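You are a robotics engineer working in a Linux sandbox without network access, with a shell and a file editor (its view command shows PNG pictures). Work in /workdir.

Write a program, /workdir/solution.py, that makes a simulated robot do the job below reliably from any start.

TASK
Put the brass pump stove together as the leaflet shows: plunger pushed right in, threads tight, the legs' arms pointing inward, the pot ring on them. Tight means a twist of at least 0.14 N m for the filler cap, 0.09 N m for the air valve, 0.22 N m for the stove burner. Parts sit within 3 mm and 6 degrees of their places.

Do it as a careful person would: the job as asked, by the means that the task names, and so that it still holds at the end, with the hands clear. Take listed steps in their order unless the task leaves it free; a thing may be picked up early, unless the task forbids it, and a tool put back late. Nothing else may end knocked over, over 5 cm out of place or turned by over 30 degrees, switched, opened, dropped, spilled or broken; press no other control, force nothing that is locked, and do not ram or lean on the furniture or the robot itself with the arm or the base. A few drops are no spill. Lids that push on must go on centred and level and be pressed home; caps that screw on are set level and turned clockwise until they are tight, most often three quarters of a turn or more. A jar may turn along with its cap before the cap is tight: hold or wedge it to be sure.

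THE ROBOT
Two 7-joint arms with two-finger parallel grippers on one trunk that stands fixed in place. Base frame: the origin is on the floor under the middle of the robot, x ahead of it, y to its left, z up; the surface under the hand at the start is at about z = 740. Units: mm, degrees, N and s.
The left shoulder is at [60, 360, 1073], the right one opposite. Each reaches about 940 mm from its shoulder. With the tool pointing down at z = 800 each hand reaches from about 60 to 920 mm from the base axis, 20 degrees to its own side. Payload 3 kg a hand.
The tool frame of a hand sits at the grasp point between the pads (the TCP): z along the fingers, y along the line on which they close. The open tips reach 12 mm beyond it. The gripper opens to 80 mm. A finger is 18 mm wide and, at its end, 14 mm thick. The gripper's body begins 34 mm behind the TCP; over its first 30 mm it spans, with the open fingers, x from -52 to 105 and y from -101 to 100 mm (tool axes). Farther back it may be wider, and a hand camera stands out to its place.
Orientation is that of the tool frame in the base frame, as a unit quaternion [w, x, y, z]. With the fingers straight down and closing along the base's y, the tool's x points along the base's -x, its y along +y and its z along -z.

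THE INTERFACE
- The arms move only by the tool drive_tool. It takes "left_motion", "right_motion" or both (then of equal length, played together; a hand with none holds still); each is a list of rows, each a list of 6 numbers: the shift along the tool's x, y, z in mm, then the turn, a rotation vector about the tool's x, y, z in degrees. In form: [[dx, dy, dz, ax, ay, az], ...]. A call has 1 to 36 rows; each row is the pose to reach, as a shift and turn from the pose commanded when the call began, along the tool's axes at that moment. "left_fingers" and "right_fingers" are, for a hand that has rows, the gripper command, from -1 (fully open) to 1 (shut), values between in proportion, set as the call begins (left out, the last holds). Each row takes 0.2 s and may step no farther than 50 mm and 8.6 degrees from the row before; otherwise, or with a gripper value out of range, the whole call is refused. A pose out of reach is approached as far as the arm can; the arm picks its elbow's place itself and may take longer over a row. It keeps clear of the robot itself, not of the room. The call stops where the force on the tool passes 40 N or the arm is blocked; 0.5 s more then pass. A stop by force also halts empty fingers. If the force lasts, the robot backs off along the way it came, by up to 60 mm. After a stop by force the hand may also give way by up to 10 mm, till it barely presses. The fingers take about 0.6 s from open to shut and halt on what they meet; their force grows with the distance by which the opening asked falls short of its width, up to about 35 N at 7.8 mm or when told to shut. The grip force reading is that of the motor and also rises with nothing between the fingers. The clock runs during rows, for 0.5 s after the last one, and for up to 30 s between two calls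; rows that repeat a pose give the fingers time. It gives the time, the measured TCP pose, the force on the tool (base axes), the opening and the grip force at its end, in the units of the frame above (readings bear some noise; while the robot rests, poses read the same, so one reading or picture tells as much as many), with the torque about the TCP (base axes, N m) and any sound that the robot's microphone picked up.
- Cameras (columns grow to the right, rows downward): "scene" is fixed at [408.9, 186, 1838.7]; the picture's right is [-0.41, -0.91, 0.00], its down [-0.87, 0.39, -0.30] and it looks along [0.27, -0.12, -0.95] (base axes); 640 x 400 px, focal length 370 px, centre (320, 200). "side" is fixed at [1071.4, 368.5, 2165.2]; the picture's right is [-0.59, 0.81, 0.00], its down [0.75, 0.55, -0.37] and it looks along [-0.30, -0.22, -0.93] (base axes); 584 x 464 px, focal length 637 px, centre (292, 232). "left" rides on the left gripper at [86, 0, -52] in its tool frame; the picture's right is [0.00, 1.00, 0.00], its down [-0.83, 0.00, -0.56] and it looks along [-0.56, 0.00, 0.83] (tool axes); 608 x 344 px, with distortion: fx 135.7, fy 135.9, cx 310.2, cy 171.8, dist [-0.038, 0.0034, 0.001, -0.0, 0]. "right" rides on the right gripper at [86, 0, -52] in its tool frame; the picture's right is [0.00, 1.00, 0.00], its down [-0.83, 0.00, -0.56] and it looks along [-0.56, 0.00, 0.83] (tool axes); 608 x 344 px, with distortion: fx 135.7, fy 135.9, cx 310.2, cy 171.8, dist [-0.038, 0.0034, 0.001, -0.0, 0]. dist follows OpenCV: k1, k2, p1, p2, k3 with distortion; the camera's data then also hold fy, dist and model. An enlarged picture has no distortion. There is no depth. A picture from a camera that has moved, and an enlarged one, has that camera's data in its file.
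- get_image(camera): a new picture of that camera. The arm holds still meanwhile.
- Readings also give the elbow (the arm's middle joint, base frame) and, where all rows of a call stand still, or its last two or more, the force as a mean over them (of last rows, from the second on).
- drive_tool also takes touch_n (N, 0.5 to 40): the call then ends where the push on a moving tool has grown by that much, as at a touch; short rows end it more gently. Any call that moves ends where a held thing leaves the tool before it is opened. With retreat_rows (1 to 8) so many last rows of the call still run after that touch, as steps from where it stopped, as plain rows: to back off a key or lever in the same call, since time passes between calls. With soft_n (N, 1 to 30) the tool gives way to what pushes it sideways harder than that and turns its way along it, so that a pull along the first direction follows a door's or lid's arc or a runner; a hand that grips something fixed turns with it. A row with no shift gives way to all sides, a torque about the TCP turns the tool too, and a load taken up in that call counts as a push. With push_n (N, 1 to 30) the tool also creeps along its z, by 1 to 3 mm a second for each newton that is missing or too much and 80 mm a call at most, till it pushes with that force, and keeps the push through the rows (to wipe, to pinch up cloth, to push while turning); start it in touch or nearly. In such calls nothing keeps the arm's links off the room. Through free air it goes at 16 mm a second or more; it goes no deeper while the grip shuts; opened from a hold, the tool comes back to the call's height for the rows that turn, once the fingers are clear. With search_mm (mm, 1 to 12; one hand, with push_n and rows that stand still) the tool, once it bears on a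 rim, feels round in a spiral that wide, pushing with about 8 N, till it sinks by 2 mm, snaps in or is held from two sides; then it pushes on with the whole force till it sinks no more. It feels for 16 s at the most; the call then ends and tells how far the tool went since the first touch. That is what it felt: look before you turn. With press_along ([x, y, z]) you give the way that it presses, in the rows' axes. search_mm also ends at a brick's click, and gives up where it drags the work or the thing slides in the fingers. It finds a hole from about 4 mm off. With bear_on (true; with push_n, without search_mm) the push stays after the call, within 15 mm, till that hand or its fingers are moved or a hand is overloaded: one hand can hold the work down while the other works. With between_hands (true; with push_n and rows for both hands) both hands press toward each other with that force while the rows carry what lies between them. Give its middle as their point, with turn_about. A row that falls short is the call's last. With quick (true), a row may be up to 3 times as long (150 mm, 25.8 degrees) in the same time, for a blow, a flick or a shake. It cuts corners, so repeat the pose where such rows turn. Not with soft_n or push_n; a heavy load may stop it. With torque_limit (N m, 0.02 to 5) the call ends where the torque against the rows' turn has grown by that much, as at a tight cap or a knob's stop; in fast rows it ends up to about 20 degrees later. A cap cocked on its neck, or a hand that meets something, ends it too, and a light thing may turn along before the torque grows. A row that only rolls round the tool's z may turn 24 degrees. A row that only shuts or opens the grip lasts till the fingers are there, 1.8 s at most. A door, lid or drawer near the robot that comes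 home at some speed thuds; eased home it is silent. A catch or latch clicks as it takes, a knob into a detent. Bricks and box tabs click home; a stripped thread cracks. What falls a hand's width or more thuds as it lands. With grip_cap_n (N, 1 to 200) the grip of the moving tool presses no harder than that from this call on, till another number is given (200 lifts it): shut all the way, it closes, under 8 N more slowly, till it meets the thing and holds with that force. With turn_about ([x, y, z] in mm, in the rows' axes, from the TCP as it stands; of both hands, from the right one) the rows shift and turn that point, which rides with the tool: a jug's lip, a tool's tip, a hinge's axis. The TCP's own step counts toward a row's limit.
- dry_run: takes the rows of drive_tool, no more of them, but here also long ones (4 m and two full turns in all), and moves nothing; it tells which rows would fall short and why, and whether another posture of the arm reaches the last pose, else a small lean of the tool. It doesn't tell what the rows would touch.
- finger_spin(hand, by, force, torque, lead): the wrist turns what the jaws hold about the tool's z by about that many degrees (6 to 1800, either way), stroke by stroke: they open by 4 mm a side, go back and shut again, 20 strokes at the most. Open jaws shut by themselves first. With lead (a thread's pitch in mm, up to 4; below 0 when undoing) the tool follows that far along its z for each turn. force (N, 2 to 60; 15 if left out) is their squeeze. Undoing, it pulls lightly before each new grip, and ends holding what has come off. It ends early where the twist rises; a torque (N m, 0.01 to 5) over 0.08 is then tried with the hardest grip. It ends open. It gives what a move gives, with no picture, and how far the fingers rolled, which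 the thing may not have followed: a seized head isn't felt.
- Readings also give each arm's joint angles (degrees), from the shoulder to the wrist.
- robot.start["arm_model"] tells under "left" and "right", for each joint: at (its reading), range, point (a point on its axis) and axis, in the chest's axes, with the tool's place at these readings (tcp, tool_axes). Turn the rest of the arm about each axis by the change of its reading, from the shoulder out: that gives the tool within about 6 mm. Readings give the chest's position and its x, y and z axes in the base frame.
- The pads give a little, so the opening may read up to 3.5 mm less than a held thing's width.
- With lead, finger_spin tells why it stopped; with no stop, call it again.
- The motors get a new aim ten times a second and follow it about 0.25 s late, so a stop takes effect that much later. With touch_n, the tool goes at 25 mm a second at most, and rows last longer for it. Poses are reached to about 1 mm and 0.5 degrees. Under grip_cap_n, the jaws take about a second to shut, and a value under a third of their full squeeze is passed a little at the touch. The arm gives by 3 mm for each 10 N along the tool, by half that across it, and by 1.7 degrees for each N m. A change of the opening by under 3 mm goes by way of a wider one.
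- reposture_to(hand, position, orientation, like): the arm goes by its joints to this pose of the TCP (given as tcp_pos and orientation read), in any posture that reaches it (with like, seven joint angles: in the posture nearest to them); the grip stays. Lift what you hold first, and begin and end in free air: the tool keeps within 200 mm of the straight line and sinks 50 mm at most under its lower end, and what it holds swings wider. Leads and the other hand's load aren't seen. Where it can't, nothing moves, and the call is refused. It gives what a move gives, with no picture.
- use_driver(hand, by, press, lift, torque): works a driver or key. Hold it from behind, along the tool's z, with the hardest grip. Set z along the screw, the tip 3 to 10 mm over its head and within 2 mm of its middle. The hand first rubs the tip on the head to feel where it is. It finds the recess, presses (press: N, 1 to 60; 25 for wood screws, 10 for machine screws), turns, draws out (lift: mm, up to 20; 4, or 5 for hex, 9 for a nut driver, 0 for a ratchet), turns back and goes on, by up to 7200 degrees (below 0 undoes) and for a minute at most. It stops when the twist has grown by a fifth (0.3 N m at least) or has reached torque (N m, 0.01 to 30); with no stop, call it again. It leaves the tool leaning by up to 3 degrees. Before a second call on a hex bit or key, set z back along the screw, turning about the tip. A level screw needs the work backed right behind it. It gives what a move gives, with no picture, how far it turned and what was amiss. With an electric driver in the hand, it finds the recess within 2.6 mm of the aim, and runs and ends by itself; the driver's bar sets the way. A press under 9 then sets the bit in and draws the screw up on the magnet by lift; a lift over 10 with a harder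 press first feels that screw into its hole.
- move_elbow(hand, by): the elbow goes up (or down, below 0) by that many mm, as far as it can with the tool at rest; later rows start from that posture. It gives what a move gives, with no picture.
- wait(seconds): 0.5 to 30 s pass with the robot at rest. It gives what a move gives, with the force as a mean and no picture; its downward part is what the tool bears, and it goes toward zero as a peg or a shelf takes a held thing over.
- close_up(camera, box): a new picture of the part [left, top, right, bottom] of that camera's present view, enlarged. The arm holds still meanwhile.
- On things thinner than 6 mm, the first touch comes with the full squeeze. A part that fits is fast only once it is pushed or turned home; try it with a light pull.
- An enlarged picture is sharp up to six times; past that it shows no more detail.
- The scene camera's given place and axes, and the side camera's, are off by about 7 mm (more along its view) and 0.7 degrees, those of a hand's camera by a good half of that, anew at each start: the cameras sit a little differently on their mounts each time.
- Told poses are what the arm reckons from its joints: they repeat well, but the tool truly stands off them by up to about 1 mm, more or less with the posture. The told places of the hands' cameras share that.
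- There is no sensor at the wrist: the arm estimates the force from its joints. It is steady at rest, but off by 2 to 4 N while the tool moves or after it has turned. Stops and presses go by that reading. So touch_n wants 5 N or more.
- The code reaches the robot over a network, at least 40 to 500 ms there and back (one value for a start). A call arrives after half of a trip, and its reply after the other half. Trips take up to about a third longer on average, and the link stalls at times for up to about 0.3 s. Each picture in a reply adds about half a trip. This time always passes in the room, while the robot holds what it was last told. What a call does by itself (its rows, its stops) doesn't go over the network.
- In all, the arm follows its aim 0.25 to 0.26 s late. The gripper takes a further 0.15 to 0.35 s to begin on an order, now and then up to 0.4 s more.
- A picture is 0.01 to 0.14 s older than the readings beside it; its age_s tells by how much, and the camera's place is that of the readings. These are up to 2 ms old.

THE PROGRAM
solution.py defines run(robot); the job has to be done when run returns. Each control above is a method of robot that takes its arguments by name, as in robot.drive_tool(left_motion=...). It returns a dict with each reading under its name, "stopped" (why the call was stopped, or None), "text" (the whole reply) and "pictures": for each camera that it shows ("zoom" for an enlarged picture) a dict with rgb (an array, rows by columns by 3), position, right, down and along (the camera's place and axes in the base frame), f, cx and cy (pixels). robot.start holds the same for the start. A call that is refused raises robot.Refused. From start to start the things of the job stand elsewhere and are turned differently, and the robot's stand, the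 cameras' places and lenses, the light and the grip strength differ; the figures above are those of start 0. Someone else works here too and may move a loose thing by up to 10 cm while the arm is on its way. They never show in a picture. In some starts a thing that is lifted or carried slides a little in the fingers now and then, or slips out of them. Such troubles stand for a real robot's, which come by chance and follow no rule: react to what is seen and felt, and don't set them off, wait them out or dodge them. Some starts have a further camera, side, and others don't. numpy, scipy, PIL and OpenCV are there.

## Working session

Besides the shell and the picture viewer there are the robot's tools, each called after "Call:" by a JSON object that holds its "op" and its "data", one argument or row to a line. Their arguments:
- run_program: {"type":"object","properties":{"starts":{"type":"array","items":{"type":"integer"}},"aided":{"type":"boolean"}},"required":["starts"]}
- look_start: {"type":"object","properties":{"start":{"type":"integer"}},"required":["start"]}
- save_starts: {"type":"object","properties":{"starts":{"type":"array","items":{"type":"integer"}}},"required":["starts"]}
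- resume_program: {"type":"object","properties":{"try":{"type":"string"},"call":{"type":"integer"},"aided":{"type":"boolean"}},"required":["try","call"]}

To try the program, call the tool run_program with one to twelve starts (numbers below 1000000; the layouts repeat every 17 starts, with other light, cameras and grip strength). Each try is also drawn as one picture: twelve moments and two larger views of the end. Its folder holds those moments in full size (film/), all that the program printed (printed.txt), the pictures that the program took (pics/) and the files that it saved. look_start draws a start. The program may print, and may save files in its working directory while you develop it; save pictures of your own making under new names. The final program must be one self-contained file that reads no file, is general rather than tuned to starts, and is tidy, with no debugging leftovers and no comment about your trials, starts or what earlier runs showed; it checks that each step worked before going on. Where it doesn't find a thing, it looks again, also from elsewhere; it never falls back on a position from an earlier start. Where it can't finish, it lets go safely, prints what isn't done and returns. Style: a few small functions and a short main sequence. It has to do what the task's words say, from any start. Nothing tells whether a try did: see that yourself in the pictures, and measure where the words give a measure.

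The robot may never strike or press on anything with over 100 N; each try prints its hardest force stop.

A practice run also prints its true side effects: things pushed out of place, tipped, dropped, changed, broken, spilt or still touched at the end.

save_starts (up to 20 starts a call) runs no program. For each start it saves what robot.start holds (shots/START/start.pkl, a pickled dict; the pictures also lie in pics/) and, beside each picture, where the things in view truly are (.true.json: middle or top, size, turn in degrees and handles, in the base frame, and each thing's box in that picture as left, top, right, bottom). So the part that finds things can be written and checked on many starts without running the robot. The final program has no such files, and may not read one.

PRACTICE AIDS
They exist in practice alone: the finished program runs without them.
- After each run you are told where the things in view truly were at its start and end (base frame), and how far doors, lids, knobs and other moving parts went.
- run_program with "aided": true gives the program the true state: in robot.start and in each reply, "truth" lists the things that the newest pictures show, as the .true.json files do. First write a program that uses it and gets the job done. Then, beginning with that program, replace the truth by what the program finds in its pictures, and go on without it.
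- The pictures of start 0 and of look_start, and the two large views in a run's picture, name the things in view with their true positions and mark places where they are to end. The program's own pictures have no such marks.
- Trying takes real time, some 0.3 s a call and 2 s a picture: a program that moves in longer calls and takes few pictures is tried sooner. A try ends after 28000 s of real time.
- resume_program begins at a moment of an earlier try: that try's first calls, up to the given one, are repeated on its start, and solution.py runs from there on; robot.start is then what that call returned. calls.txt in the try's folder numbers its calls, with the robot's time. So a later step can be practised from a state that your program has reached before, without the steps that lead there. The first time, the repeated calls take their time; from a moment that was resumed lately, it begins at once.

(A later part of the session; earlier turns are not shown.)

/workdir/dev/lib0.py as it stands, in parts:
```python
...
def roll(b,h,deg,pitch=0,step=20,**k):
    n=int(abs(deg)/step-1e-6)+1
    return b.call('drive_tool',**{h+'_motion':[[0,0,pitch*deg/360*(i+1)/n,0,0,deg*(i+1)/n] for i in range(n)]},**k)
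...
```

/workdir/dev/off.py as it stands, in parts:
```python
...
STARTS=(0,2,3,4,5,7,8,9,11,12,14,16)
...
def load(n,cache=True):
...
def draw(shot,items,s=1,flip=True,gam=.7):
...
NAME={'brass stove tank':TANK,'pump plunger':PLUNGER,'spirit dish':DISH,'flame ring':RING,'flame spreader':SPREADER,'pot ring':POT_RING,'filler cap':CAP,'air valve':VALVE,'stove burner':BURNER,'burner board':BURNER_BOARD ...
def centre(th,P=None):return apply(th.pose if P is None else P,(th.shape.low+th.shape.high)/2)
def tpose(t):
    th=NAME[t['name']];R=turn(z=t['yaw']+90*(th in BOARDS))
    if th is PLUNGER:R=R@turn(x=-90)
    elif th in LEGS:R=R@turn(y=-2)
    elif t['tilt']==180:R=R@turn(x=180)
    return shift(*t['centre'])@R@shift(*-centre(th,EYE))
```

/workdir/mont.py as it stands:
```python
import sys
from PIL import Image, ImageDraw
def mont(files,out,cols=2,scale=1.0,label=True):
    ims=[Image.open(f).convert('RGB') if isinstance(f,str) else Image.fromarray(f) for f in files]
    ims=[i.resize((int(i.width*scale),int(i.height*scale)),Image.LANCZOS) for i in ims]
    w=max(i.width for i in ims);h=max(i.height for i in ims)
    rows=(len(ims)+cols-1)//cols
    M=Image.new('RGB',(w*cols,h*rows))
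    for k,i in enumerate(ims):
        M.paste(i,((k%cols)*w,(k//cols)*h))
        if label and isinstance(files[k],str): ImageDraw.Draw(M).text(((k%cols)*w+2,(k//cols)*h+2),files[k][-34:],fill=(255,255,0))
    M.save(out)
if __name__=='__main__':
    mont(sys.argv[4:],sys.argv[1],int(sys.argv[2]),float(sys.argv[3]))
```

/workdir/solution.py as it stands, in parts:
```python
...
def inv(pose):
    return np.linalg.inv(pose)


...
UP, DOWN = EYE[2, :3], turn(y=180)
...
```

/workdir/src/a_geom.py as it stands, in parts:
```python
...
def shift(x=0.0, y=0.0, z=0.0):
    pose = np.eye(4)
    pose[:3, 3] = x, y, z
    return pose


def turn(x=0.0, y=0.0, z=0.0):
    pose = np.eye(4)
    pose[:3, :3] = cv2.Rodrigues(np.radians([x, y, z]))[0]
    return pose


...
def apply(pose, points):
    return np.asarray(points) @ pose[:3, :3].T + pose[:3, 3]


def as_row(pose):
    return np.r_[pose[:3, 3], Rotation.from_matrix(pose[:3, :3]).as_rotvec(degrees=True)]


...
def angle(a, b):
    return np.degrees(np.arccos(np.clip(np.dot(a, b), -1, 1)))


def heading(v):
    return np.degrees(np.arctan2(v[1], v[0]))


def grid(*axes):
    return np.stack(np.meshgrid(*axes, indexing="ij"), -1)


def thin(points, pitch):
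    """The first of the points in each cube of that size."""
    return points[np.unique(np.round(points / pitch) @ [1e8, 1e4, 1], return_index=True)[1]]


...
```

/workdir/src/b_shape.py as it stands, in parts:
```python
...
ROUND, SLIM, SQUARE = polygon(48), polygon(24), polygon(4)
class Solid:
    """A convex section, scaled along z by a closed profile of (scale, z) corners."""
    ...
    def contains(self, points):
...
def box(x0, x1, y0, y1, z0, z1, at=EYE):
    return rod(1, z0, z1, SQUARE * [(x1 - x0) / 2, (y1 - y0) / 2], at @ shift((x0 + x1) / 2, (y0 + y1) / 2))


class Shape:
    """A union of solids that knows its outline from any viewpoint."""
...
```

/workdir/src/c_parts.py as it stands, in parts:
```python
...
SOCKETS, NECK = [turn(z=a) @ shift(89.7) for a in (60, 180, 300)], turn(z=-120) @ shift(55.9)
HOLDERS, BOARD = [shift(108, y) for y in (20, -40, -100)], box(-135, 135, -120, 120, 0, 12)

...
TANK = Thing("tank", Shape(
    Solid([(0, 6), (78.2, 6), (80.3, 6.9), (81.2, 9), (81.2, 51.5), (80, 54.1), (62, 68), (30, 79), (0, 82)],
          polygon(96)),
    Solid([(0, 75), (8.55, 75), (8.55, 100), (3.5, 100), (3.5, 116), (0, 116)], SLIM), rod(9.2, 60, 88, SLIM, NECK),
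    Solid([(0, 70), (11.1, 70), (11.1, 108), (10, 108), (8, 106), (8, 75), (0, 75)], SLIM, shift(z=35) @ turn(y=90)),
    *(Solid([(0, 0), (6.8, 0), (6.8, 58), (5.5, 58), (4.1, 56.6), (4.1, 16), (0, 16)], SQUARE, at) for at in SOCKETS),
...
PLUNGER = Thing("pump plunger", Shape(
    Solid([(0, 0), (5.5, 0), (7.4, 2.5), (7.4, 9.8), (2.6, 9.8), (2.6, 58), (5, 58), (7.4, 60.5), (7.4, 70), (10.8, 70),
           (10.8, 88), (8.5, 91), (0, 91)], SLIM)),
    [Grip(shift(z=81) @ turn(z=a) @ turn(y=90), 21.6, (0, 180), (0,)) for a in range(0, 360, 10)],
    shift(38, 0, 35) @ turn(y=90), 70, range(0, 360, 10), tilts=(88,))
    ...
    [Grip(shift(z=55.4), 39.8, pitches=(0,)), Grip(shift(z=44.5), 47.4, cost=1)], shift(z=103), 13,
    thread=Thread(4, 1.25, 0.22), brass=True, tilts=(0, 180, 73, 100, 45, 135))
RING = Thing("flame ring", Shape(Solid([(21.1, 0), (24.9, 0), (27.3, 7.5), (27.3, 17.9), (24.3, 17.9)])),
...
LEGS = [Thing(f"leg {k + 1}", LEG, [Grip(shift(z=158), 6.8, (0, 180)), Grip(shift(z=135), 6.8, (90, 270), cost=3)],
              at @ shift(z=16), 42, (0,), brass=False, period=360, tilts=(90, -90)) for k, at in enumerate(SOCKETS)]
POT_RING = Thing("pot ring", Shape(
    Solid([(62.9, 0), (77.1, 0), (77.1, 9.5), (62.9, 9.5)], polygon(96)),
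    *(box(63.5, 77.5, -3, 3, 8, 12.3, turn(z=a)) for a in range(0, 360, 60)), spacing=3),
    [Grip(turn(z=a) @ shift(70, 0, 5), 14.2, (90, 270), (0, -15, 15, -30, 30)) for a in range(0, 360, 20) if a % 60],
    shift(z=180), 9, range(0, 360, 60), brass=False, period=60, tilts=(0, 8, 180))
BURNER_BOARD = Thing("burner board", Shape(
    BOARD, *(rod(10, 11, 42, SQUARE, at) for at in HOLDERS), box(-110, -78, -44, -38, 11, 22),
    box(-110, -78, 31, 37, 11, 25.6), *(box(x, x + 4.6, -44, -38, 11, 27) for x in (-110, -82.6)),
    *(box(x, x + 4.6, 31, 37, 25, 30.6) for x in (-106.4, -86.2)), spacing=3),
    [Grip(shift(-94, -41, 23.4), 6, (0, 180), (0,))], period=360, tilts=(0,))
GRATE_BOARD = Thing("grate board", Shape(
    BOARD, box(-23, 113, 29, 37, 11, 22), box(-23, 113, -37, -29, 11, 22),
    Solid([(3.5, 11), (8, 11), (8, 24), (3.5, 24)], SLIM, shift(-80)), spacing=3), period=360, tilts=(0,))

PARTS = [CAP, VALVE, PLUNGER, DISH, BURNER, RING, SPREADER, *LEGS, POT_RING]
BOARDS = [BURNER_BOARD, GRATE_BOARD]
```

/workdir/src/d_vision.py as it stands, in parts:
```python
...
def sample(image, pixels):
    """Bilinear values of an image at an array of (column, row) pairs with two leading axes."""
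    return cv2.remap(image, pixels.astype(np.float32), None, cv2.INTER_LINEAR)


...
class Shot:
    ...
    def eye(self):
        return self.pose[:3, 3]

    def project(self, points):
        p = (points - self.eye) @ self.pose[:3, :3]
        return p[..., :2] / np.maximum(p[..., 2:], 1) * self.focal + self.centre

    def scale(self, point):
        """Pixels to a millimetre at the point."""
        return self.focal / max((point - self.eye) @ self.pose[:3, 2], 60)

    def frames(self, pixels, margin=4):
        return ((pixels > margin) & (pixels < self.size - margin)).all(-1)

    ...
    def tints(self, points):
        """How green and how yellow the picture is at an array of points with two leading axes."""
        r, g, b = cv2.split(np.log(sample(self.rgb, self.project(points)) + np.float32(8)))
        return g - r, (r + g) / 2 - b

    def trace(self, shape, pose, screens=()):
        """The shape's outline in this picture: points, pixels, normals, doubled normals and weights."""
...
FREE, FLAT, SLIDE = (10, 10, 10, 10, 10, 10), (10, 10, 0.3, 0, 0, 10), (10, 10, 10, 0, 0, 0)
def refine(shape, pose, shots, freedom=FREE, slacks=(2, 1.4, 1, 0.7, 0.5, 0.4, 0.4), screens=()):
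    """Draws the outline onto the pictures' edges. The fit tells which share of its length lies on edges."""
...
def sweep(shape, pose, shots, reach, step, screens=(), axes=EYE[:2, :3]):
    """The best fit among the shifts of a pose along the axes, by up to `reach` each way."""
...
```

```bash
cd /workdir && sed -i 's/thread=Thread(4, 1.25, 0.22), brass=True, /thread=Thread(4, 1.25, 0.22), /' src/c_parts.py && cat > src/g_find.py <<'E'
# ---------------------------------------------------------------- finding things

TABLE = 740.0
CELL = 4
CELLS = grid(np.arange(480, 1240, CELL), np.arange(-900, 1000, CELL), [TABLE])[:, :, 0]


def known(*without):
    return [thing for thing in (*BOARDS, TANK, *PARTS) if thing.pose is not None and thing not in without]


def as_screens(things):
    return [(thing.shape, thing.pose) for thing in things]


def middle_of(thing):
    return apply(thing.pose, thing.shape.middle)


def neighbours(point, *without):
    """The things that may hide a point from above."""
    return [thing for thing in known(*BOARDS, *without)
            if np.linalg.norm(middle_of(thing) - point) < 2.2 * thing.shape.radius + 30]


def floor_under(points):
    """The height of the table or the board under each point."""
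    heights = np.full(len(points), TABLE)
    for board in set(BOARDS) & set(known()):
        heights[BOARD.contains(apply(inv(board.pose), points) * [1, 1, 0] + UP)] = TABLE + 12
    return heights


def busy_spots(shots):
    """Places where the shots agree on edges of all directions that no known thing explains."""
    points, total, count = CELLS + 16 * UP, 0, 0
    for shot in shots:
        hidden, explained = np.zeros((2, *shot.size[::-1]), np.uint8)
        for shape, pose in shot.screens + as_screens(known(*BOARDS)):
            skin = apply(pose, shape.skin)
            mark(hidden, shot.project(skin), 3.5 * shot.scale(skin.mean(0)))
        for board in set(BOARDS) & set(known()):
            mark(explained, shot.trace(board.shape, board.pose)[1], 3.5)
        edges, blur = shot.crests * ((hidden | explained) == 0)[..., None], shot.focal / 45
        busy = (cv2.GaussianBlur(np.linalg.norm(edges, axis=2), (0, 0), blur)
                - np.linalg.norm(cv2.GaussianBlur(edges, (0, 0), blur), axis=2))
        pixels = shot.project(points)
        seen = shot.frames(pixels, 12) * (1 - sample(hidden, pixels))
        total, count = total + seen * np.sqrt(sample(busy - np.median(busy), pixels).clip(0)), count + seen
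    score = ndimage.gaussian_filter(total / (count + 0.7), 1) * (points[..., 0] < 1000)
    peaks = (score == ndimage.maximum_filter(score, 9)) & (score > 0.04)
    return points[peaks][np.argsort(-score[peaks])], np.sort(score[peaks])[::-1], score


def mark(mask, pixels, radius):
    for pixel in pixels[np.abs(pixels).max(1) < 2000].astype(int).tolist():
        cv2.circle(mask, pixel, round(radius), 1, -1)


E
cat > dev/t4.py <<'E'
from off import *
ims=[]
for n in STARTS:
    A,S,T=load(n);S=[s for s in S if s.tag=='pan'];o=[];k=0
    for th in known():th.pose=None
    for t in T:
        th=NAME.get(t['name'])
        if th in LEGS:th=LEGS[k%3];k+=1
        if th in (*BOARDS,TANK,*LEGS,PLUNGER,POT_RING):th.pose=refine(th.shape,tpose(t),S,slacks=(4,3,2,2,1,1)).pose
    t0=time.time();P,sc,M=busy_spots(S);used=set()
    for t in T:
        th=NAME.get(t['name'])
        if th and th.pose is None:
            d=np.linalg.norm(P[:,:2]-t['centre'][:2],axis=1);i=d.argmin();o.append('%s #%d %.2f d%.0f'%(th.name[-5:],i,sc[i],d[i]));used.add(i)
    print(n,'t%.1f'%(time.time()-t0),len(P),'|'.join(o),[('%d,%d %.2f'%(*P[i,:2],sc[i])) for i in range(len(P)) if i not in used][:3])
    ims.append(cv2.cvtColor((M[::-1,::-1]*900).clip(0,255).astype('u1'),cv2.COLOR_GRAY2RGB)[50:])
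mont(ims,'/workdir/v/a.png',3)
E
cd dev; time OMP_NUM_THREADS=1 python3 t4.py
```

```text
0 t1.1 156  dish #5 0.19 d12| ring #3 0.20 d19|eader #0 0.23 d13|r cap #4 0.20 d1|valve #6 0.18 d6|urner #17 0.14 d21 ['724,-336 0.21', '740,-236 0.21', '996,-184 0.17']
2 t1.1 161  dish #12 0.16 d11| ring #1 0.22 d30|eader #5 0.19 d18|r cap #2 0.21 d1|valve #6 0.19 d6|urner #14 0.15 d21 ['988,132 0.25', '952,176 0.21', '748,-284 0.20']
3 t1.0 176  dish #18 0.13 d4| ring #2 0.20 d18|eader #4 0.19 d16|r cap #0 0.26 d4|valve #15 0.13 d9|urner #1 0.22 d11 ['996,-52 0.20', '732,-248 0.19', '480,-92 0.17']
4 t1.0 157  dish #25 0.15 d20| ring #7 0.22 d31|eader #12 0.18 d13|r cap #1 0.25 d14|valve #4 0.22 d9|urner #0 0.25 d15 ['992,-48 0.25', '996,52 0.22', '996,356 0.22']
5 t1.4 150  dish #10 0.17 d6| ring #13 0.17 d16|eader #4 0.21 d12|r cap #1 0.24 d1|valve #5 0.21 d12|urner #0 0.25 d18 ['996,312 0.23', '668,20 0.23', '996,-104 0.19']
7 t1.0 151  dish #15 0.18 d13| ring #9 0.21 d30|eader #11 0.19 d9|r cap #5 0.25 d3|valve #22 0.15 d9|urner #10 0.21 d20 ['992,128 0.30', '996,-76 0.28', '992,228 0.28']
8 t1.0 151  dish #5 0.18 d9| ring #2 0.21 d17|eader #7 0.18 d9|r cap #0 0.22 d5|valve #4 0.18 d11|urner #3 0.19 d24 ['732,-220 0.21', '480,-104 0.18', '652,388 0.17']
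9 t1.0 163  dish #11 0.16 d10| ring #5 0.19 d15|eader #0 0.22 d11|r cap #2 0.22 d4|valve #8 0.18 d9|urner #7 0.19 d16 ['740,-252 0.22', '996,252 0.21', '996,-160 0.21']
11 t1.1 145  dish #29 0.12 d11| ring #5 0.19 d35|eader #3 0.21 d14|r cap #2 0.22 d2|valve #4 0.21 d9|urner #0 0.24 d2 ['996,-172 0.23', '824,-552 0.17', '548,100 0.16']
12 t1.2 144  dish #8 0.23 d52| ring #14 0.19 d19|eader #12 0.20 d19|r cap #11 0.22 d7|valve #10 0.23 d0|urner #8 0.23 d6 ['992,164 0.30', '996,268 0.30', '996,64 0.29']
14 t1.0 148  dish #6 0.19 d13| ring #10 0.17 d19|eader #14 0.15 d11|r cap #1 0.24 d4|valve #36 0.12 d14|urner #2 0.23 d7 ['996,192 0.26', '964,232 0.21', '996,136 0.20']
16 t1.0 134  dish #17 0.16 d8| ring #11 0.20 d15|eader #4 0.22 d19|r cap #7 0.21 d9|valve #22 0.15 d9|urner #18 0.16 d15 ['992,-40 0.28', '996,-136 0.28', '996,60 0.27']
real	0m34.143s
user	0m34.016s
sys	0m0.595s
```

View /workdir/v/a.png

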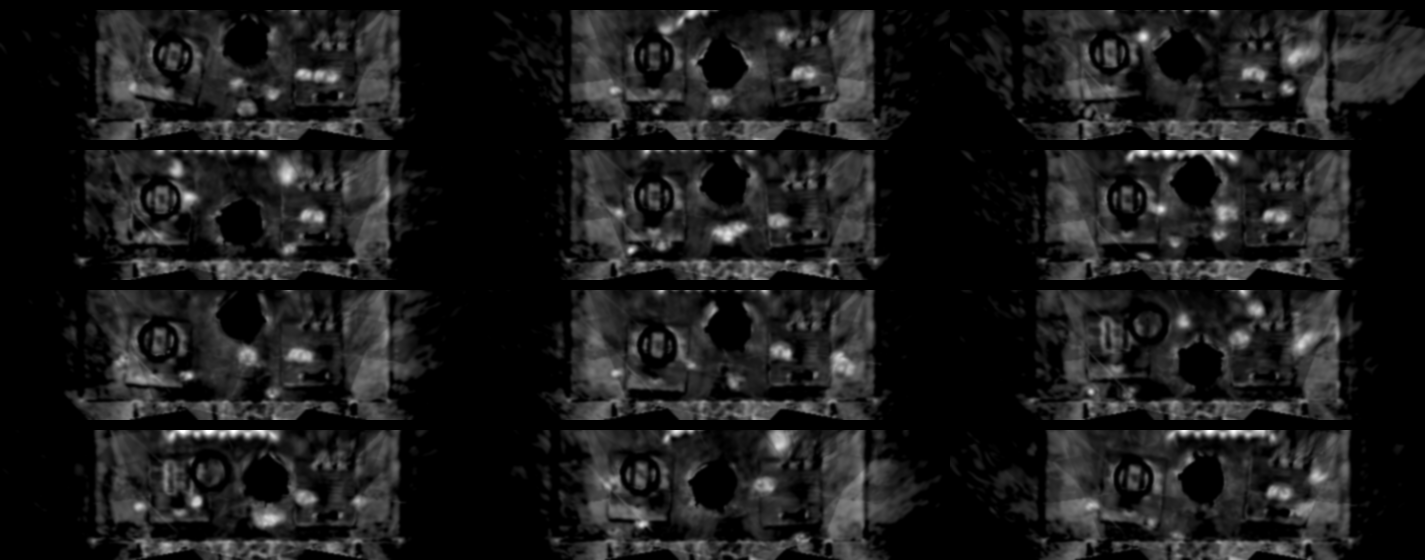

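```bash
cd /workdir && cat > src/g_find.py <<'E'
# ---------------------------------------------------------------- finding things

TABLE, CELL = 740.0, 4
CELLS = grid(np.arange(480, 1240, CELL), np.arange(-900, 1000, CELL), [TABLE])[:, :, 0]


def known(*without):
    return [thing for thing in (*BOARDS, TANK, *PARTS) if thing.pose is not None and thing not in without]


def as_screens(things):
    return [(thing.shape, thing.pose) for thing in things]


def middle_of(thing):
    return apply(thing.pose, thing.shape.middle)


def screens_near(point, *without):
    return as_screens(thing for thing in known(*BOARDS, *without)
                      if np.linalg.norm(middle_of(thing) - point) < 2 * thing.shape.radius + 30)


def floor_under(points):
    """The height of the table or the board under each point."""
    heights = np.full(len(points), TABLE)
    for board in known(TANK, *PARTS):
        heights[BOARD.contains(apply(inv(board.pose), points) * [1, 1, 0] + UP)] = TABLE + 12
    return heights


class Room:
    """The table's top, told by its colour, the walls at its ends and the clutter at its back."""

    def __init__(self, shots):
        bare = np.zeros(CELLS.shape[:2], bool)
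        for shot in shots:
            green, framed = cv2.blur(shot.tints(CELLS)[0], (3, 3)), shot.frames(shot.project(CELLS))
            bare |= ndimage.binary_opening(framed & (green > np.percentile(green[framed], 90) - 0.12), iterations=2)
        bare |= (floor_under(CELLS.reshape(-1, 3)) > TABLE).reshape(bare.shape)
        self.top = ndimage.binary_fill_holes(ndimage.binary_closing(bare, np.ones((3, 3)), iterations=12))
        self.walls = np.percentile(CELLS[self.top][:, 1], [0.5, 99.5])
        feet = [column[~top & (column[:, 0] > 920)][:1] for column, top in zip(CELLS.swapaxes(0, 1), self.top.T)]
        self.clutter = (np.concatenate(feet)[::3, None] + np.outer(range(0, 280, 12), [0.33, 0, 1])).reshape(-1, 3)


def mark(mask, pixels, radius):
    for pixel in pixels[np.abs(pixels).max(1) < 2000].astype(int).tolist():
        cv2.circle(mask, pixel, round(radius), 1, -1)


def busy_spots(shots, room):
    """Places where the shots agree on edges of all directions that no known thing explains."""
    points, total, count = CELLS + 16 * UP, 0, 0
    for shot in shots:
        hidden, explained = np.zeros((2, *shot.size[::-1]), np.uint8)
        for shape, pose in shot.screens + as_screens(known(*BOARDS)):
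            skin = apply(pose, shape.skin)
            mark(hidden, shot.project(skin), 3.5 * shot.scale(skin.mean(0)))
        for board in known(TANK, *PARTS):
            mark(explained, shot.trace(board.shape, board.pose)[1], 3.5)
        strength = np.linalg.norm(shot.crests, axis=2) * ((hidden | explained) == 0)
        busy = (cv2.GaussianBlur(strength ** 4, (0, 0), shot.focal / 36) - np.linalg.norm(
            cv2.GaussianBlur(shot.crests * strength[..., None] ** 3, (0, 0), shot.focal / 36), axis=2))
        pixels = shot.project(points)
        seen = shot.frames(pixels, 12) * (1 - sample(hidden, pixels))
        total, count = total + seen * np.sqrt(sample(busy, pixels).clip(0)), count + seen
    score = total / (count + 0.7) * room.top * (points[..., 0] < 1000)
    peaks = (score == ndimage.maximum_filter(score, 9)) & (score > 0.07)
    return points[peaks][np.argsort(-score[peaks])][:14], np.sort(score[peaks])[::-1], score


E
sed -i 's/P,sc,M=busy_spots(S)/room=Room(S);P,sc,M=busy_spots(S,room);M=M+.03*room.top;print(room.walls,room.clutter[:,0].min(),end=" ")/; s/\[50:\]//' dev/t4.py; cd dev;  time OMP_NUM_THREADS=1 python3 t4.py
```

```text
[-616.  632.] 924.0 0 t1.4 14  dish #1 0.21 d16| ring #2 0.20 d16|eader #0 0.22 d10|r cap #3 0.20 d1|valve #5 0.18 d4|urner #6 0.17 d19 ['724,-320 0.19', '996,-184 0.16', '672,332 0.15']
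[-616.  636.] 924.0 2 t1.3 14  dish #5 0.19 d15| ring #3 0.19 d19|eader #6 0.18 d18|r cap #1 0.20 d1|valve #7 0.17 d1|urner #8 0.17 d21 ['988,128 0.24', '952,176 0.20', '752,-296 0.19']
[-512.  736.] 924.0 3 t1.4 14  dish #10 0.14 d5| ring #5 0.18 d19|eader #2 0.19 d16|r cap #0 0.25 d4|valve #10 0.14 d68|urner #1 0.23 d23 ['996,-52 0.19', '744,-196 0.19', '996,52 0.16']
[-564.  684.] 924.0 4 t1.3 14  dish #10 0.19 d17| ring #9 0.20 d19|eader #13 0.18 d9|r cap #2 0.25 d9|valve #8 0.20 d5|urner #0 0.25 d11 ['996,-44 0.25', '996,112 0.23', '996,-8 0.23']
[-612.  632.] 924.0 5 t1.5 14  dish #6 0.20 d6| ring #11 0.18 d20|eader #5 0.20 d10|r cap #2 0.25 d5|valve #7 0.20 d8|urner #3 0.23 d16 ['668,-16 0.25', '644,-12 0.25', '996,312 0.23']
[-612.  632.] 924.0 7 t1.5 14  dish #9 0.21 d13| ring #10 0.20 d19|eader #7 0.22 d74|r cap #1 0.26 d5|valve #9 0.21 d130|urner #7 0.22 d5 ['972,-128 0.26', '980,128 0.25', '976,-88 0.24']
[-564.  684.] 924.0 8 t1.5 14  dish #2 0.21 d13| ring #4 0.19 d18|eader #6 0.17 d9|r cap #0 0.24 d5|valve #11 0.13 d5|urner #1 0.22 d16 ['652,380 0.19', '752,-196 0.19', '884,-72 0.14']
[-612.  632.] 924.0 9 t1.5 14  dish #8 0.19 d10| ring #3 0.20 d18|eader #0 0.25 d7|r cap #1 0.22 d9|valve #8 0.19 d193|urner #5 0.20 d13 ['996,-160 0.20', '996,252 0.20', '684,-468 0.20']
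[-564.  684.] 924.0 11 t1.4 14  dish #9 0.15 d13| ring #5 0.17 d20|eader #3 0.20 d14|r cap #1 0.22 d2|valve #4 0.19 d10|urner #0 0.24 d20 ['996,-172 0.21', '596,272 0.17', '792,-168 0.16']
[-612.  632.] 924.0 12 t1.9 14  dish #0 0.25 d52| ring #12 0.20 d19|eader #13 0.18 d15|r cap #6 0.23 d7|valve #11 0.20 d0|urner #0 0.25 d6 ['980,4 0.24', '980,164 0.23', '980,-48 0.23']
[-564.  684.] 924.0 14 t1.8 14  dish #3 0.22 d14| ring #12 0.15 d19|eader #5 0.20 d10|r cap #1 0.24 d6|valve #1 0.24 d112|urner #2 0.23 d2 ['992,192 0.25', '964,232 0.20', '796,448 0.19']
[-616.  636.] 924.0 16 t1.8 14  dish #12 0.18 d16| ring #6 0.20 d15|eader #4 0.21 d15|r cap #1 0.23 d12|valve #12 0.18 d122|urner #9 0.19 d33 ['980,-136 0.23', '984,60 0.22', '980,-36 0.22']
real	0m40.767s
user	0m40.682s
sys	0m0.584s
```

View /workdir/v/a.png

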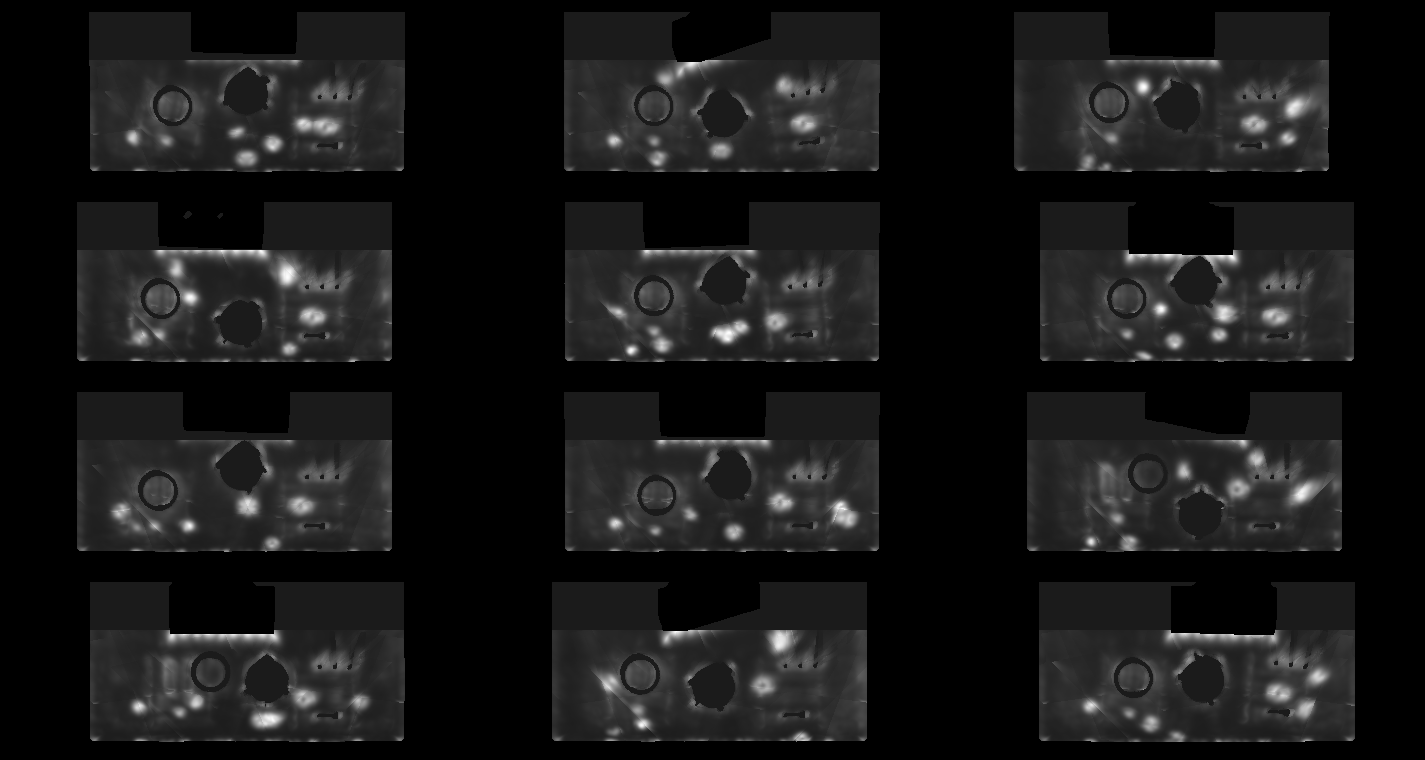

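```bash
cd /workdir/dev && cat > t4.py <<'E'
from off import *
import models,fitm
for nm,th in(('gboard',GRATE_BOARD),('bboard',BURNER_BOARD)):
    cases=[]
    for n in (11,12,4):
        A,S,T=load(n);S=[s for s in S if s.tag=='pan']
        t=[t for t in T if NAME.get(t['name']) is th][0];S=sorted(S,key=lambda s:np.linalg.norm(s.eye-t['centre']))[:4];cases.append([refine(th.shape,tpose(t),S).pose,S]);print(as_row(inv(tpose(t))@cases[-1][0]))
    if nm=='gboard':
        peg=Shape(Solid([(3.5,12),(10,12),(10,22),(3.5,22)]))
        for P,S in cases:
            F=sweep(peg,P@shift(-80),S,20,1.5);F=refine(peg,F.pose,S,SLIDE);print(as_row(inv(P)@F.pose),F.share)
    P,S=cases[1];s=min(S,key=lambda s:abs(s.eye[0]-550)+abs(abs(s.eye[1])-360))
    im=draw(s,[(th.shape,P)],2);c=((s.size-s.project(P[:3,3]))*2).astype(int)
    globals()[nm]=im[max(c[1]-300,0):c[1]+400,c[0]-400:c[0]+400]
mont([gboard,bboard],'/workdir/v/a.png',2)
E
OMP_NUM_THREADS=1 python3 t4.py
```

```text
[ 0.19 -0.12 -1.14 -0.65  0.53 -0.48]
[ 0.66  0.16 -2.24 -0.53  0.34  0.08]
[ 0.18  0.46 -0.91 -0.33  0.77 -0.59]
[-92.38  -1.03   1.36   0.    -0.     0.  ] 0.44018208283899957
[-91.84  -0.33   1.4    0.    -0.    -0.  ] 0.4360229280580692
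[-92.73  -0.74   1.12  -0.    -0.    -0.  ] 0.42152979712683397
[-0.13 -0.91 -1.57 -0.11  0.27 -0.06]
[ 0.66 -1.18 -2.2   0.47  0.37  0.01]
[-0.06 -0.27 -1.29  0.02  0.36  0.1 ]
```

View /workdir/v/a.png

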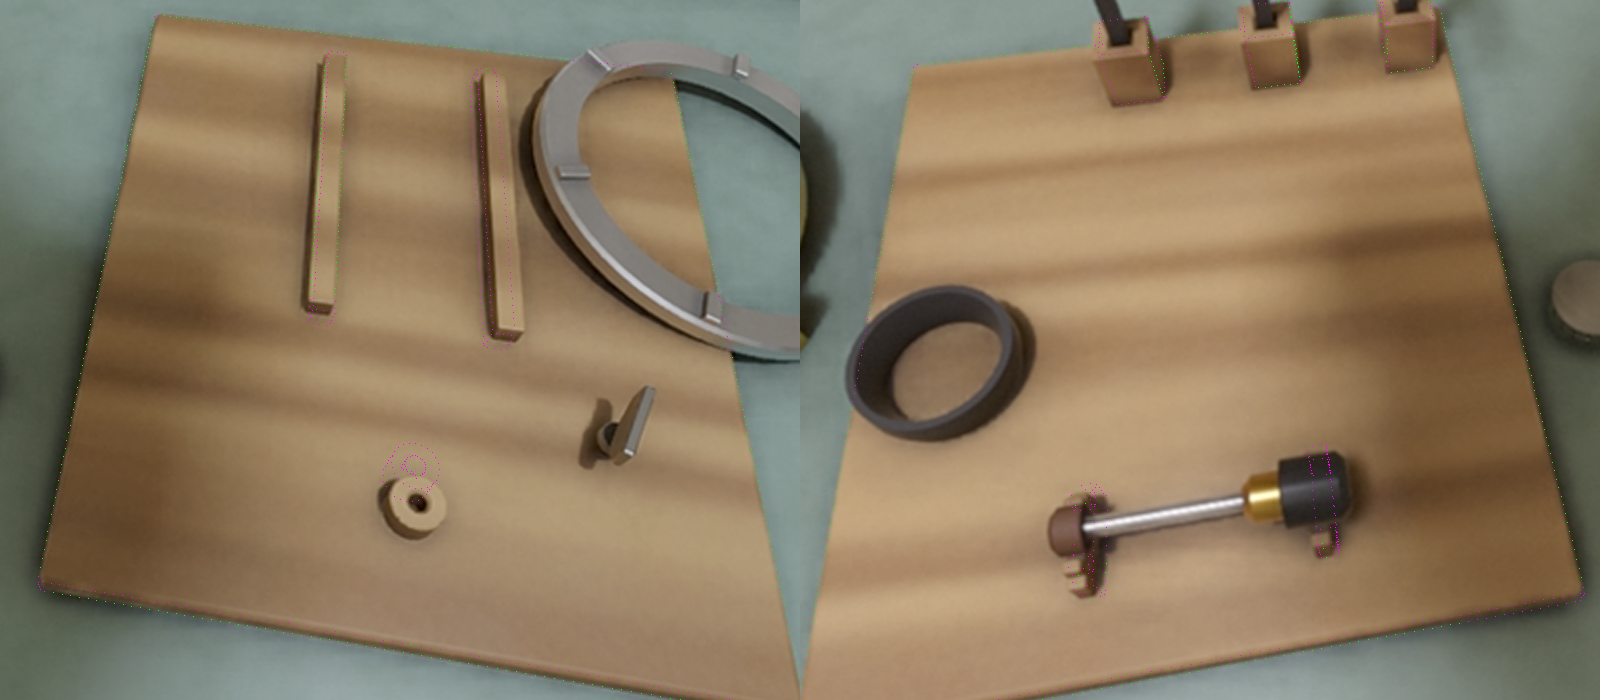

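```bash
cd /workdir && python3 - <<'E'
s=open('src/c_parts.py').read()
s=s.replace("box(-135, 135, -120, 120, 0, 12)","box(-134.4, 134.4, -119.4, 119.4, 0, 12)").replace("box(-23, 113, 29, 37, 11, 22), box(-23, 113, -37, -29, 11, 22)","box(-21, 111, 31, 39, 11, 22), box(-21, 111, -39, -31, 11, 22)").replace("Solid([(3.5, 11), (8, 11), (8, 24), (3.5, 24)], SLIM, shift(-80))","Solid([(3.2, 11), (9, 11), (9, 24), (3.2, 24)], SLIM, shift(-92))")
open('src/c_parts.py','w').write(s)
s=open('src/g_find.py').read()
s=s.replace('''        feet = [column[~top & (column[:, 0] > 920)][:1] for column, top in zip(CELLS.swapaxes(0, 1), self.top.T)]
        self.clutter = (np.concatenate(feet)[::3, None] + np.outer(range(0, 280, 12), [0.33, 0, 1])).reshape(-1, 3)
''','''        feet = thin(CELLS[self.top & ~np.roll(self.top, -1, 0) & (CELLS[..., 0] > 930)], 10)
        self.clutter = (feet[:, None] + np.outer(range(0, 280, 10), [0.33, 0, 1])).reshape(-1, 3)
''')
s=s.replace('''    score = total / (count + 0.7) * room.top * (points[..., 0] < 1000)
    peaks = (score == ndimage.maximum_filter(score, 9)) & (score > 0.07)
    return points[peaks][np.argsort(-score[peaks])][:14], np.sort(score[peaks])[::-1], score

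''','''    score = total / (count + 0.7) * room.top * (points[..., 0] < 1020)
    peaks = (score == ndimage.maximum_filter(score, 9)) & (score > 0.08) & np.roll(room.top, -10, 0)
    return points[peaks][np.argsort(-score[peaks])]


def nearest_shots(shots, point, count):
    framing = [shot for shot in shots if shot.frames(shot.project(point), 20)]
    return sorted(framing, key=lambda shot: np.linalg.norm(shot.eye - point))[:count]


def resting_poses(thing, spot, tilt, stride):
    """The ways in which a thing may lie at a spot with that tilt, about `stride` mm apart at its rim."""
    span = 360 if tilt % 180 else thing.period
    for yaw in np.linspace(0, span, int(np.radians(span) * thing.shape.radius / stride) + 1, endpoint=False):
        pose = shift(*spot[:2]) @ turn(z=yaw) @ turn(x=tilt) @ shift(*-thing.shape.middle)
        points = apply(pose, thing.shape.skin)
        for floor in set(floor_under(spot + 25 * np.c_[SQUARE, np.zeros(4)])):
            yield shift(z=floor - points[:, 2].min()) @ pose


def right_colour(thing, pose, shots):
    if thing.brass is None or not shots:
        return True
    yellow = np.median([shot.tints(apply(pose, thing.shape.shell)[None])[1] for shot in shots])
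    return yellow > 0.6 if thing.brass else yellow < 0.75


def evidence(fit):
    return (fit.share - 0.25) * fit.length


def best_fit(thing, poses, shots, reach, step):
    """The best fit of the thing within reach of any of the poses, which lie at one spot."""
    spot = apply(poses[0], thing.shape.middle)
    shots, screens = nearest_shots(shots, spot, 5), screens_near(spot, thing)
    rough = sorted((sweep(thing.shape, pose, shots[:3], reach, step) for pose in poses), key=lambda fit: -fit.share)
    fits = [refine(thing.shape, fit.pose, shots, slacks=np.geomspace(1.5 * step, 0.5, 7), screens=screens)
            for fit in rough[:2]]
    return max(fits, key=evidence)


def find_large(thing, shots, lifts=(0,)):
    """Scans the whole table for a large thing that stands level."""
    yaws = (0,) if thing not in BOARDS else range(-18, 19, 9)
    rough = [sweep(thing.shape, shift(x, y, TABLE + lifts[0]) @ turn(z=yaw), nearest_shots(shots, (x, y, TABLE), 3), 84, 7)
             for x, y, yaw in product((660, 820), range(-480, 481, 160), yaws)]
    places = []
    for fit in sorted(rough, key=lambda fit: -fit.share * np.sqrt(fit.length)):
        if all(np.linalg.norm(fit.pose[:3, 3] - place) > 100 for place in places):
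            places.append(fit.pose[:3, 3])
    return max((best_fit(thing, [shift(x, y, TABLE + lift) @ turn(z=yaw) for yaw in range(0, thing.period, 5)
                                 for lift in lifts], shots, 20, 4) for x, y, _ in places[:2]), key=evidence)


def find_small(things, shots, room):
    """Gives the things their poses as far as the shots show them, trying the likeliest tilts first."""
    spots, fits = busy_spots(shots, room)[:len(things) + 5], []
    for rank in range(6):
        for thing, spot in product(things, spots):
            if thing.pose is None and rank < len(thing.tilts):
                poses = list(resting_poses(thing, spot, thing.tilts[rank], 9))
                fit = best_fit(thing, poses, shots, thing.shape.radius + 6, 2.2)
                if right_colour(thing, fit.pose, nearest_shots(shots, spot, 3)):
                    fits.append((thing, fit))
        yield fits

''')
open('src/g_find.py','w').write(s)
E
cat > dev/t5.py <<'E'
from off import *
for n in map(int,sys.argv[1:]):
    A,S,T=load(n);S=[s for s in S if s.tag=='pan'];o=[];k=0
    for th in known():th.pose=None
    def err(th,P):
        ts=[t for t in T if NAME.get(t['name']) is th or th in LEGS and t['name']=='stove leg']
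        return min(np.linalg.norm(centre(th,P)-t['centre']) for t in ts) if ts else -1
    for th,l in((BURNER_BOARD,(0,)),(GRATE_BOARD,(0,)),(TANK,(0,)),(POT_RING,(22,10,0))):
        t0=time.time();F=find_large(th,S,l);th.pose=F.pose;o.append('%s %.2f e%.1f y%.0f t%.1f'%(th.name[:5],F.share,err(th,F.pose),heading(F.pose[:3,0]),time.time()-t0))
    print(n,'|'.join(o))
E
cd dev; export OMP_NUM_THREADS=1; (python3 t5.py 0 2 3 4 5 7 & python3 t5.py 8 9 11 12 14 16; wait)
```

```text
8 burne 0.48 e1.5 y-0 t3.9|grate 0.50 e0.9 y-6 t2.9|tank 0.46 e1.3 y-100 t2.5|pot r 0.63 e0.1 y23 t1.5
9 burne 0.50 e0.6 y-0 t3.7|grate 0.47 e0.9 y-3 t3.0|tank 0.44 e2.2 y31 t2.7|pot r 0.59 e0.8 y27 t1.4
11 burne 0.44 e581.4 y-178 t3.2|grate 0.53 e0.8 y2 t2.9|tank 0.53 e1.2 y-3 t2.2|pot r 0.56 e1.8 y33 t1.4
12 burne 0.43 e581.0 y-179 t3.4|grate 0.56 e1.2 y1 t2.7|tank 0.49 e0.6 y179 t2.6|pot r 0.59 e1.9 y45 t1.2
14 burne 0.41 e604.3 y176 t2.7|grate 0.50 e1.0 y-4 t2.9|tank 0.50 e1.4 y138 t2.9|pot r 0.60 e1.8 y26 t1.6
16 burne 0.48 e0.9 y-6 t3.3|grate 0.52 e0.7 y-7 t3.0|tank 0.48 e1.1 y20 t2.9|pot r 0.56 e0.6 y24 t1.5
0 burne 0.49 e1.1 y-0 t3.5|grate 0.51 e0.5 y-11 t3.4|tank 0.46 e1.0 y-66 t2.7|pot r 0.60 e0.4 y19 t1.5
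2 burne 0.43 e0.4 y9 t3.6|grate 0.46 e0.9 y-0 t3.0|tank 0.47 e1.7 y86 t2.4|pot r 0.56 e0.4 y30 t1.7
3 burne 0.41 e556.0 y-177 t3.0|grate 0.47 e1.1 y3 t2.5|tank 0.45 e1.7 y16 t2.6|pot r 0.60 e0.5 y33 t1.6
4 burne 0.47 e0.9 y-0 t3.7|grate 0.51 e0.4 y-2 t3.0|tank 0.57 e1.2 y138 t2.4|pot r 0.64 e0.4 y27 t1.2
5 burne 0.48 e0.8 y5 t3.3|grate 0.50 e1.2 y0 t2.6|tank 0.47 e0.6 y-78 t2.7|pot r 0.56 e1.4 y30 t1.2
7 burne 0.50 e0.9 y2 t3.6|grate 0.55 e1.2 y0 t3.1|tank 0.48 e0.8 y-90 t2.3|pot r 0.64 e0.9 y30 t1.5
```

```bash
cd /workdir/dev && cat > t4.py <<'E'
from off import *
for n in map(int,sys.argv[1:]):
    A,S,T=load(n);S=[s for s in S if s.tag=='pan'];o=[];k=0
    for th in known():th.pose=None
    for t in T:
        th=NAME.get(t['name'])
        if th in LEGS:th=LEGS[k%3];k+=1
        if th in (*BOARDS,TANK,*LEGS,PLUNGER,POT_RING):th.pose=refine(th.shape,tpose(t),S,slacks=(4,3,2,2,1,1)).pose
    room=Room(S);t0=time.time();ts=[];things=[CAP,VALVE,DISH,BURNER,RING,SPREADER]
    for r,fits in zip(range(3),find_small(things,S,room)):ts.append(round(time.time()-t0))
    for th in things:
        t=[t for t in T if NAME.get(t['name']) is th][0]
        def ok(F):return np.linalg.norm(centre(th,F.pose)-t['centre'])<4 and abs(angle(F.pose[:3,2],UP)-t['tilt'])<10
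        FF=sorted([F for x,F in fits if x is th],key=lambda F:-F.share);g=[F for F in FF if ok(F)];b=[F for F in FF if not ok(F)]
        w=min(T,key=lambda t:np.linalg.norm(centre(th,b[0].pose)-t['centre']))
        o.append('%s %s/%.2f@%s'%(th.name[-4:],'%.2f'%g[0].share if g else 'MISS',b[0].share,w['name'][-4:]))
    print(n,ts,'|'.join(o),flush=True)
E
export OMP_NUM_THREADS=1; (python3 t4.py 0 2 3 4 5 7 & python3 t4.py 8 9 11 12 14 16; wait)
```

```text
0 [8, 14, 34]  cap MISS/0.60@ cap|alve 0.49/0.39@nger|dish 0.61/0.49@dish|rner 0.50/0.28@ring|ring 0.69/0.36@ring|ader 0.72/0.38@ader
8 [9, 16, 39]  cap 0.47/0.34@ cap|alve MISS/0.62@alve|dish 0.67/0.61@dish|rner 0.49/0.49@dish|ring 0.63/0.34@dish|ader 0.62/0.38@ader
9 [6, 11, 31]  cap 0.57/0.46@ cap|alve 0.50/0.39@ cap|dish 0.50/0.44@dish|rner 0.53/0.41@dish|ring 0.70/0.35@ring|ader MISS/0.51@ader
2 [12, 22, 52]  cap 0.54/0.40@ cap|alve 0.47/0.37@nger|dish 0.61/0.44@dish|rner 0.50/0.29@ring|ring 0.65/0.35@ring|ader 0.53/0.32@ader
11 [8, 16, 42]  cap MISS/0.58@ cap|alve 0.43/0.36@nger|dish 0.68/0.56@dish|rner 0.50/0.38@dish|ring 0.51/0.32@dish|ader 0.68/0.41@ader
3 [8, 16, 41]  cap 0.43/0.25@dish|alve 0.57/0.35@ader|dish 0.69/0.66@dish|rner 0.51/0.53@dish|ring 0.56/0.44@dish|ader 0.76/0.42@ader
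4 [10, 19, 45]  cap 0.55/0.37@dish|alve 0.50/0.41@dish|dish 0.73/0.60@dish|rner 0.53/0.48@dish|ring 0.73/0.35@ring|ader 0.64/0.35@ader
5 [8, 15, 37]  cap 0.57/0.29@ cap|alve 0.54/0.37@nger|dish 0.61/0.42@dish|rner 0.56/0.29@ring|ring 0.66/0.33@ring|ader 0.77/0.37@ader
7 [8, 15, 35]  cap 0.52/0.28@ cap|alve 0.53/0.39@alve|dish 0.68/0.53@dish|rner 0.60/0.29@ring|ring 0.76/0.37@ring|ader 0.71/0.49@aderTraceback (most recent call last):
  File "/workdir/dev/t4.py", line 15, in <module>
    w=min(T,key=lambda t:np.linalg.norm(centre(th,b[0].pose)-t['centre']))
  File "/workdir/dev/t4.py", line 15, in <lambda>
    w=min(T,key=lambda t:np.linalg.norm(centre(th,b[0].pose)-t['centre']))
                                                  ~^^^
IndexError: list index out of range
```

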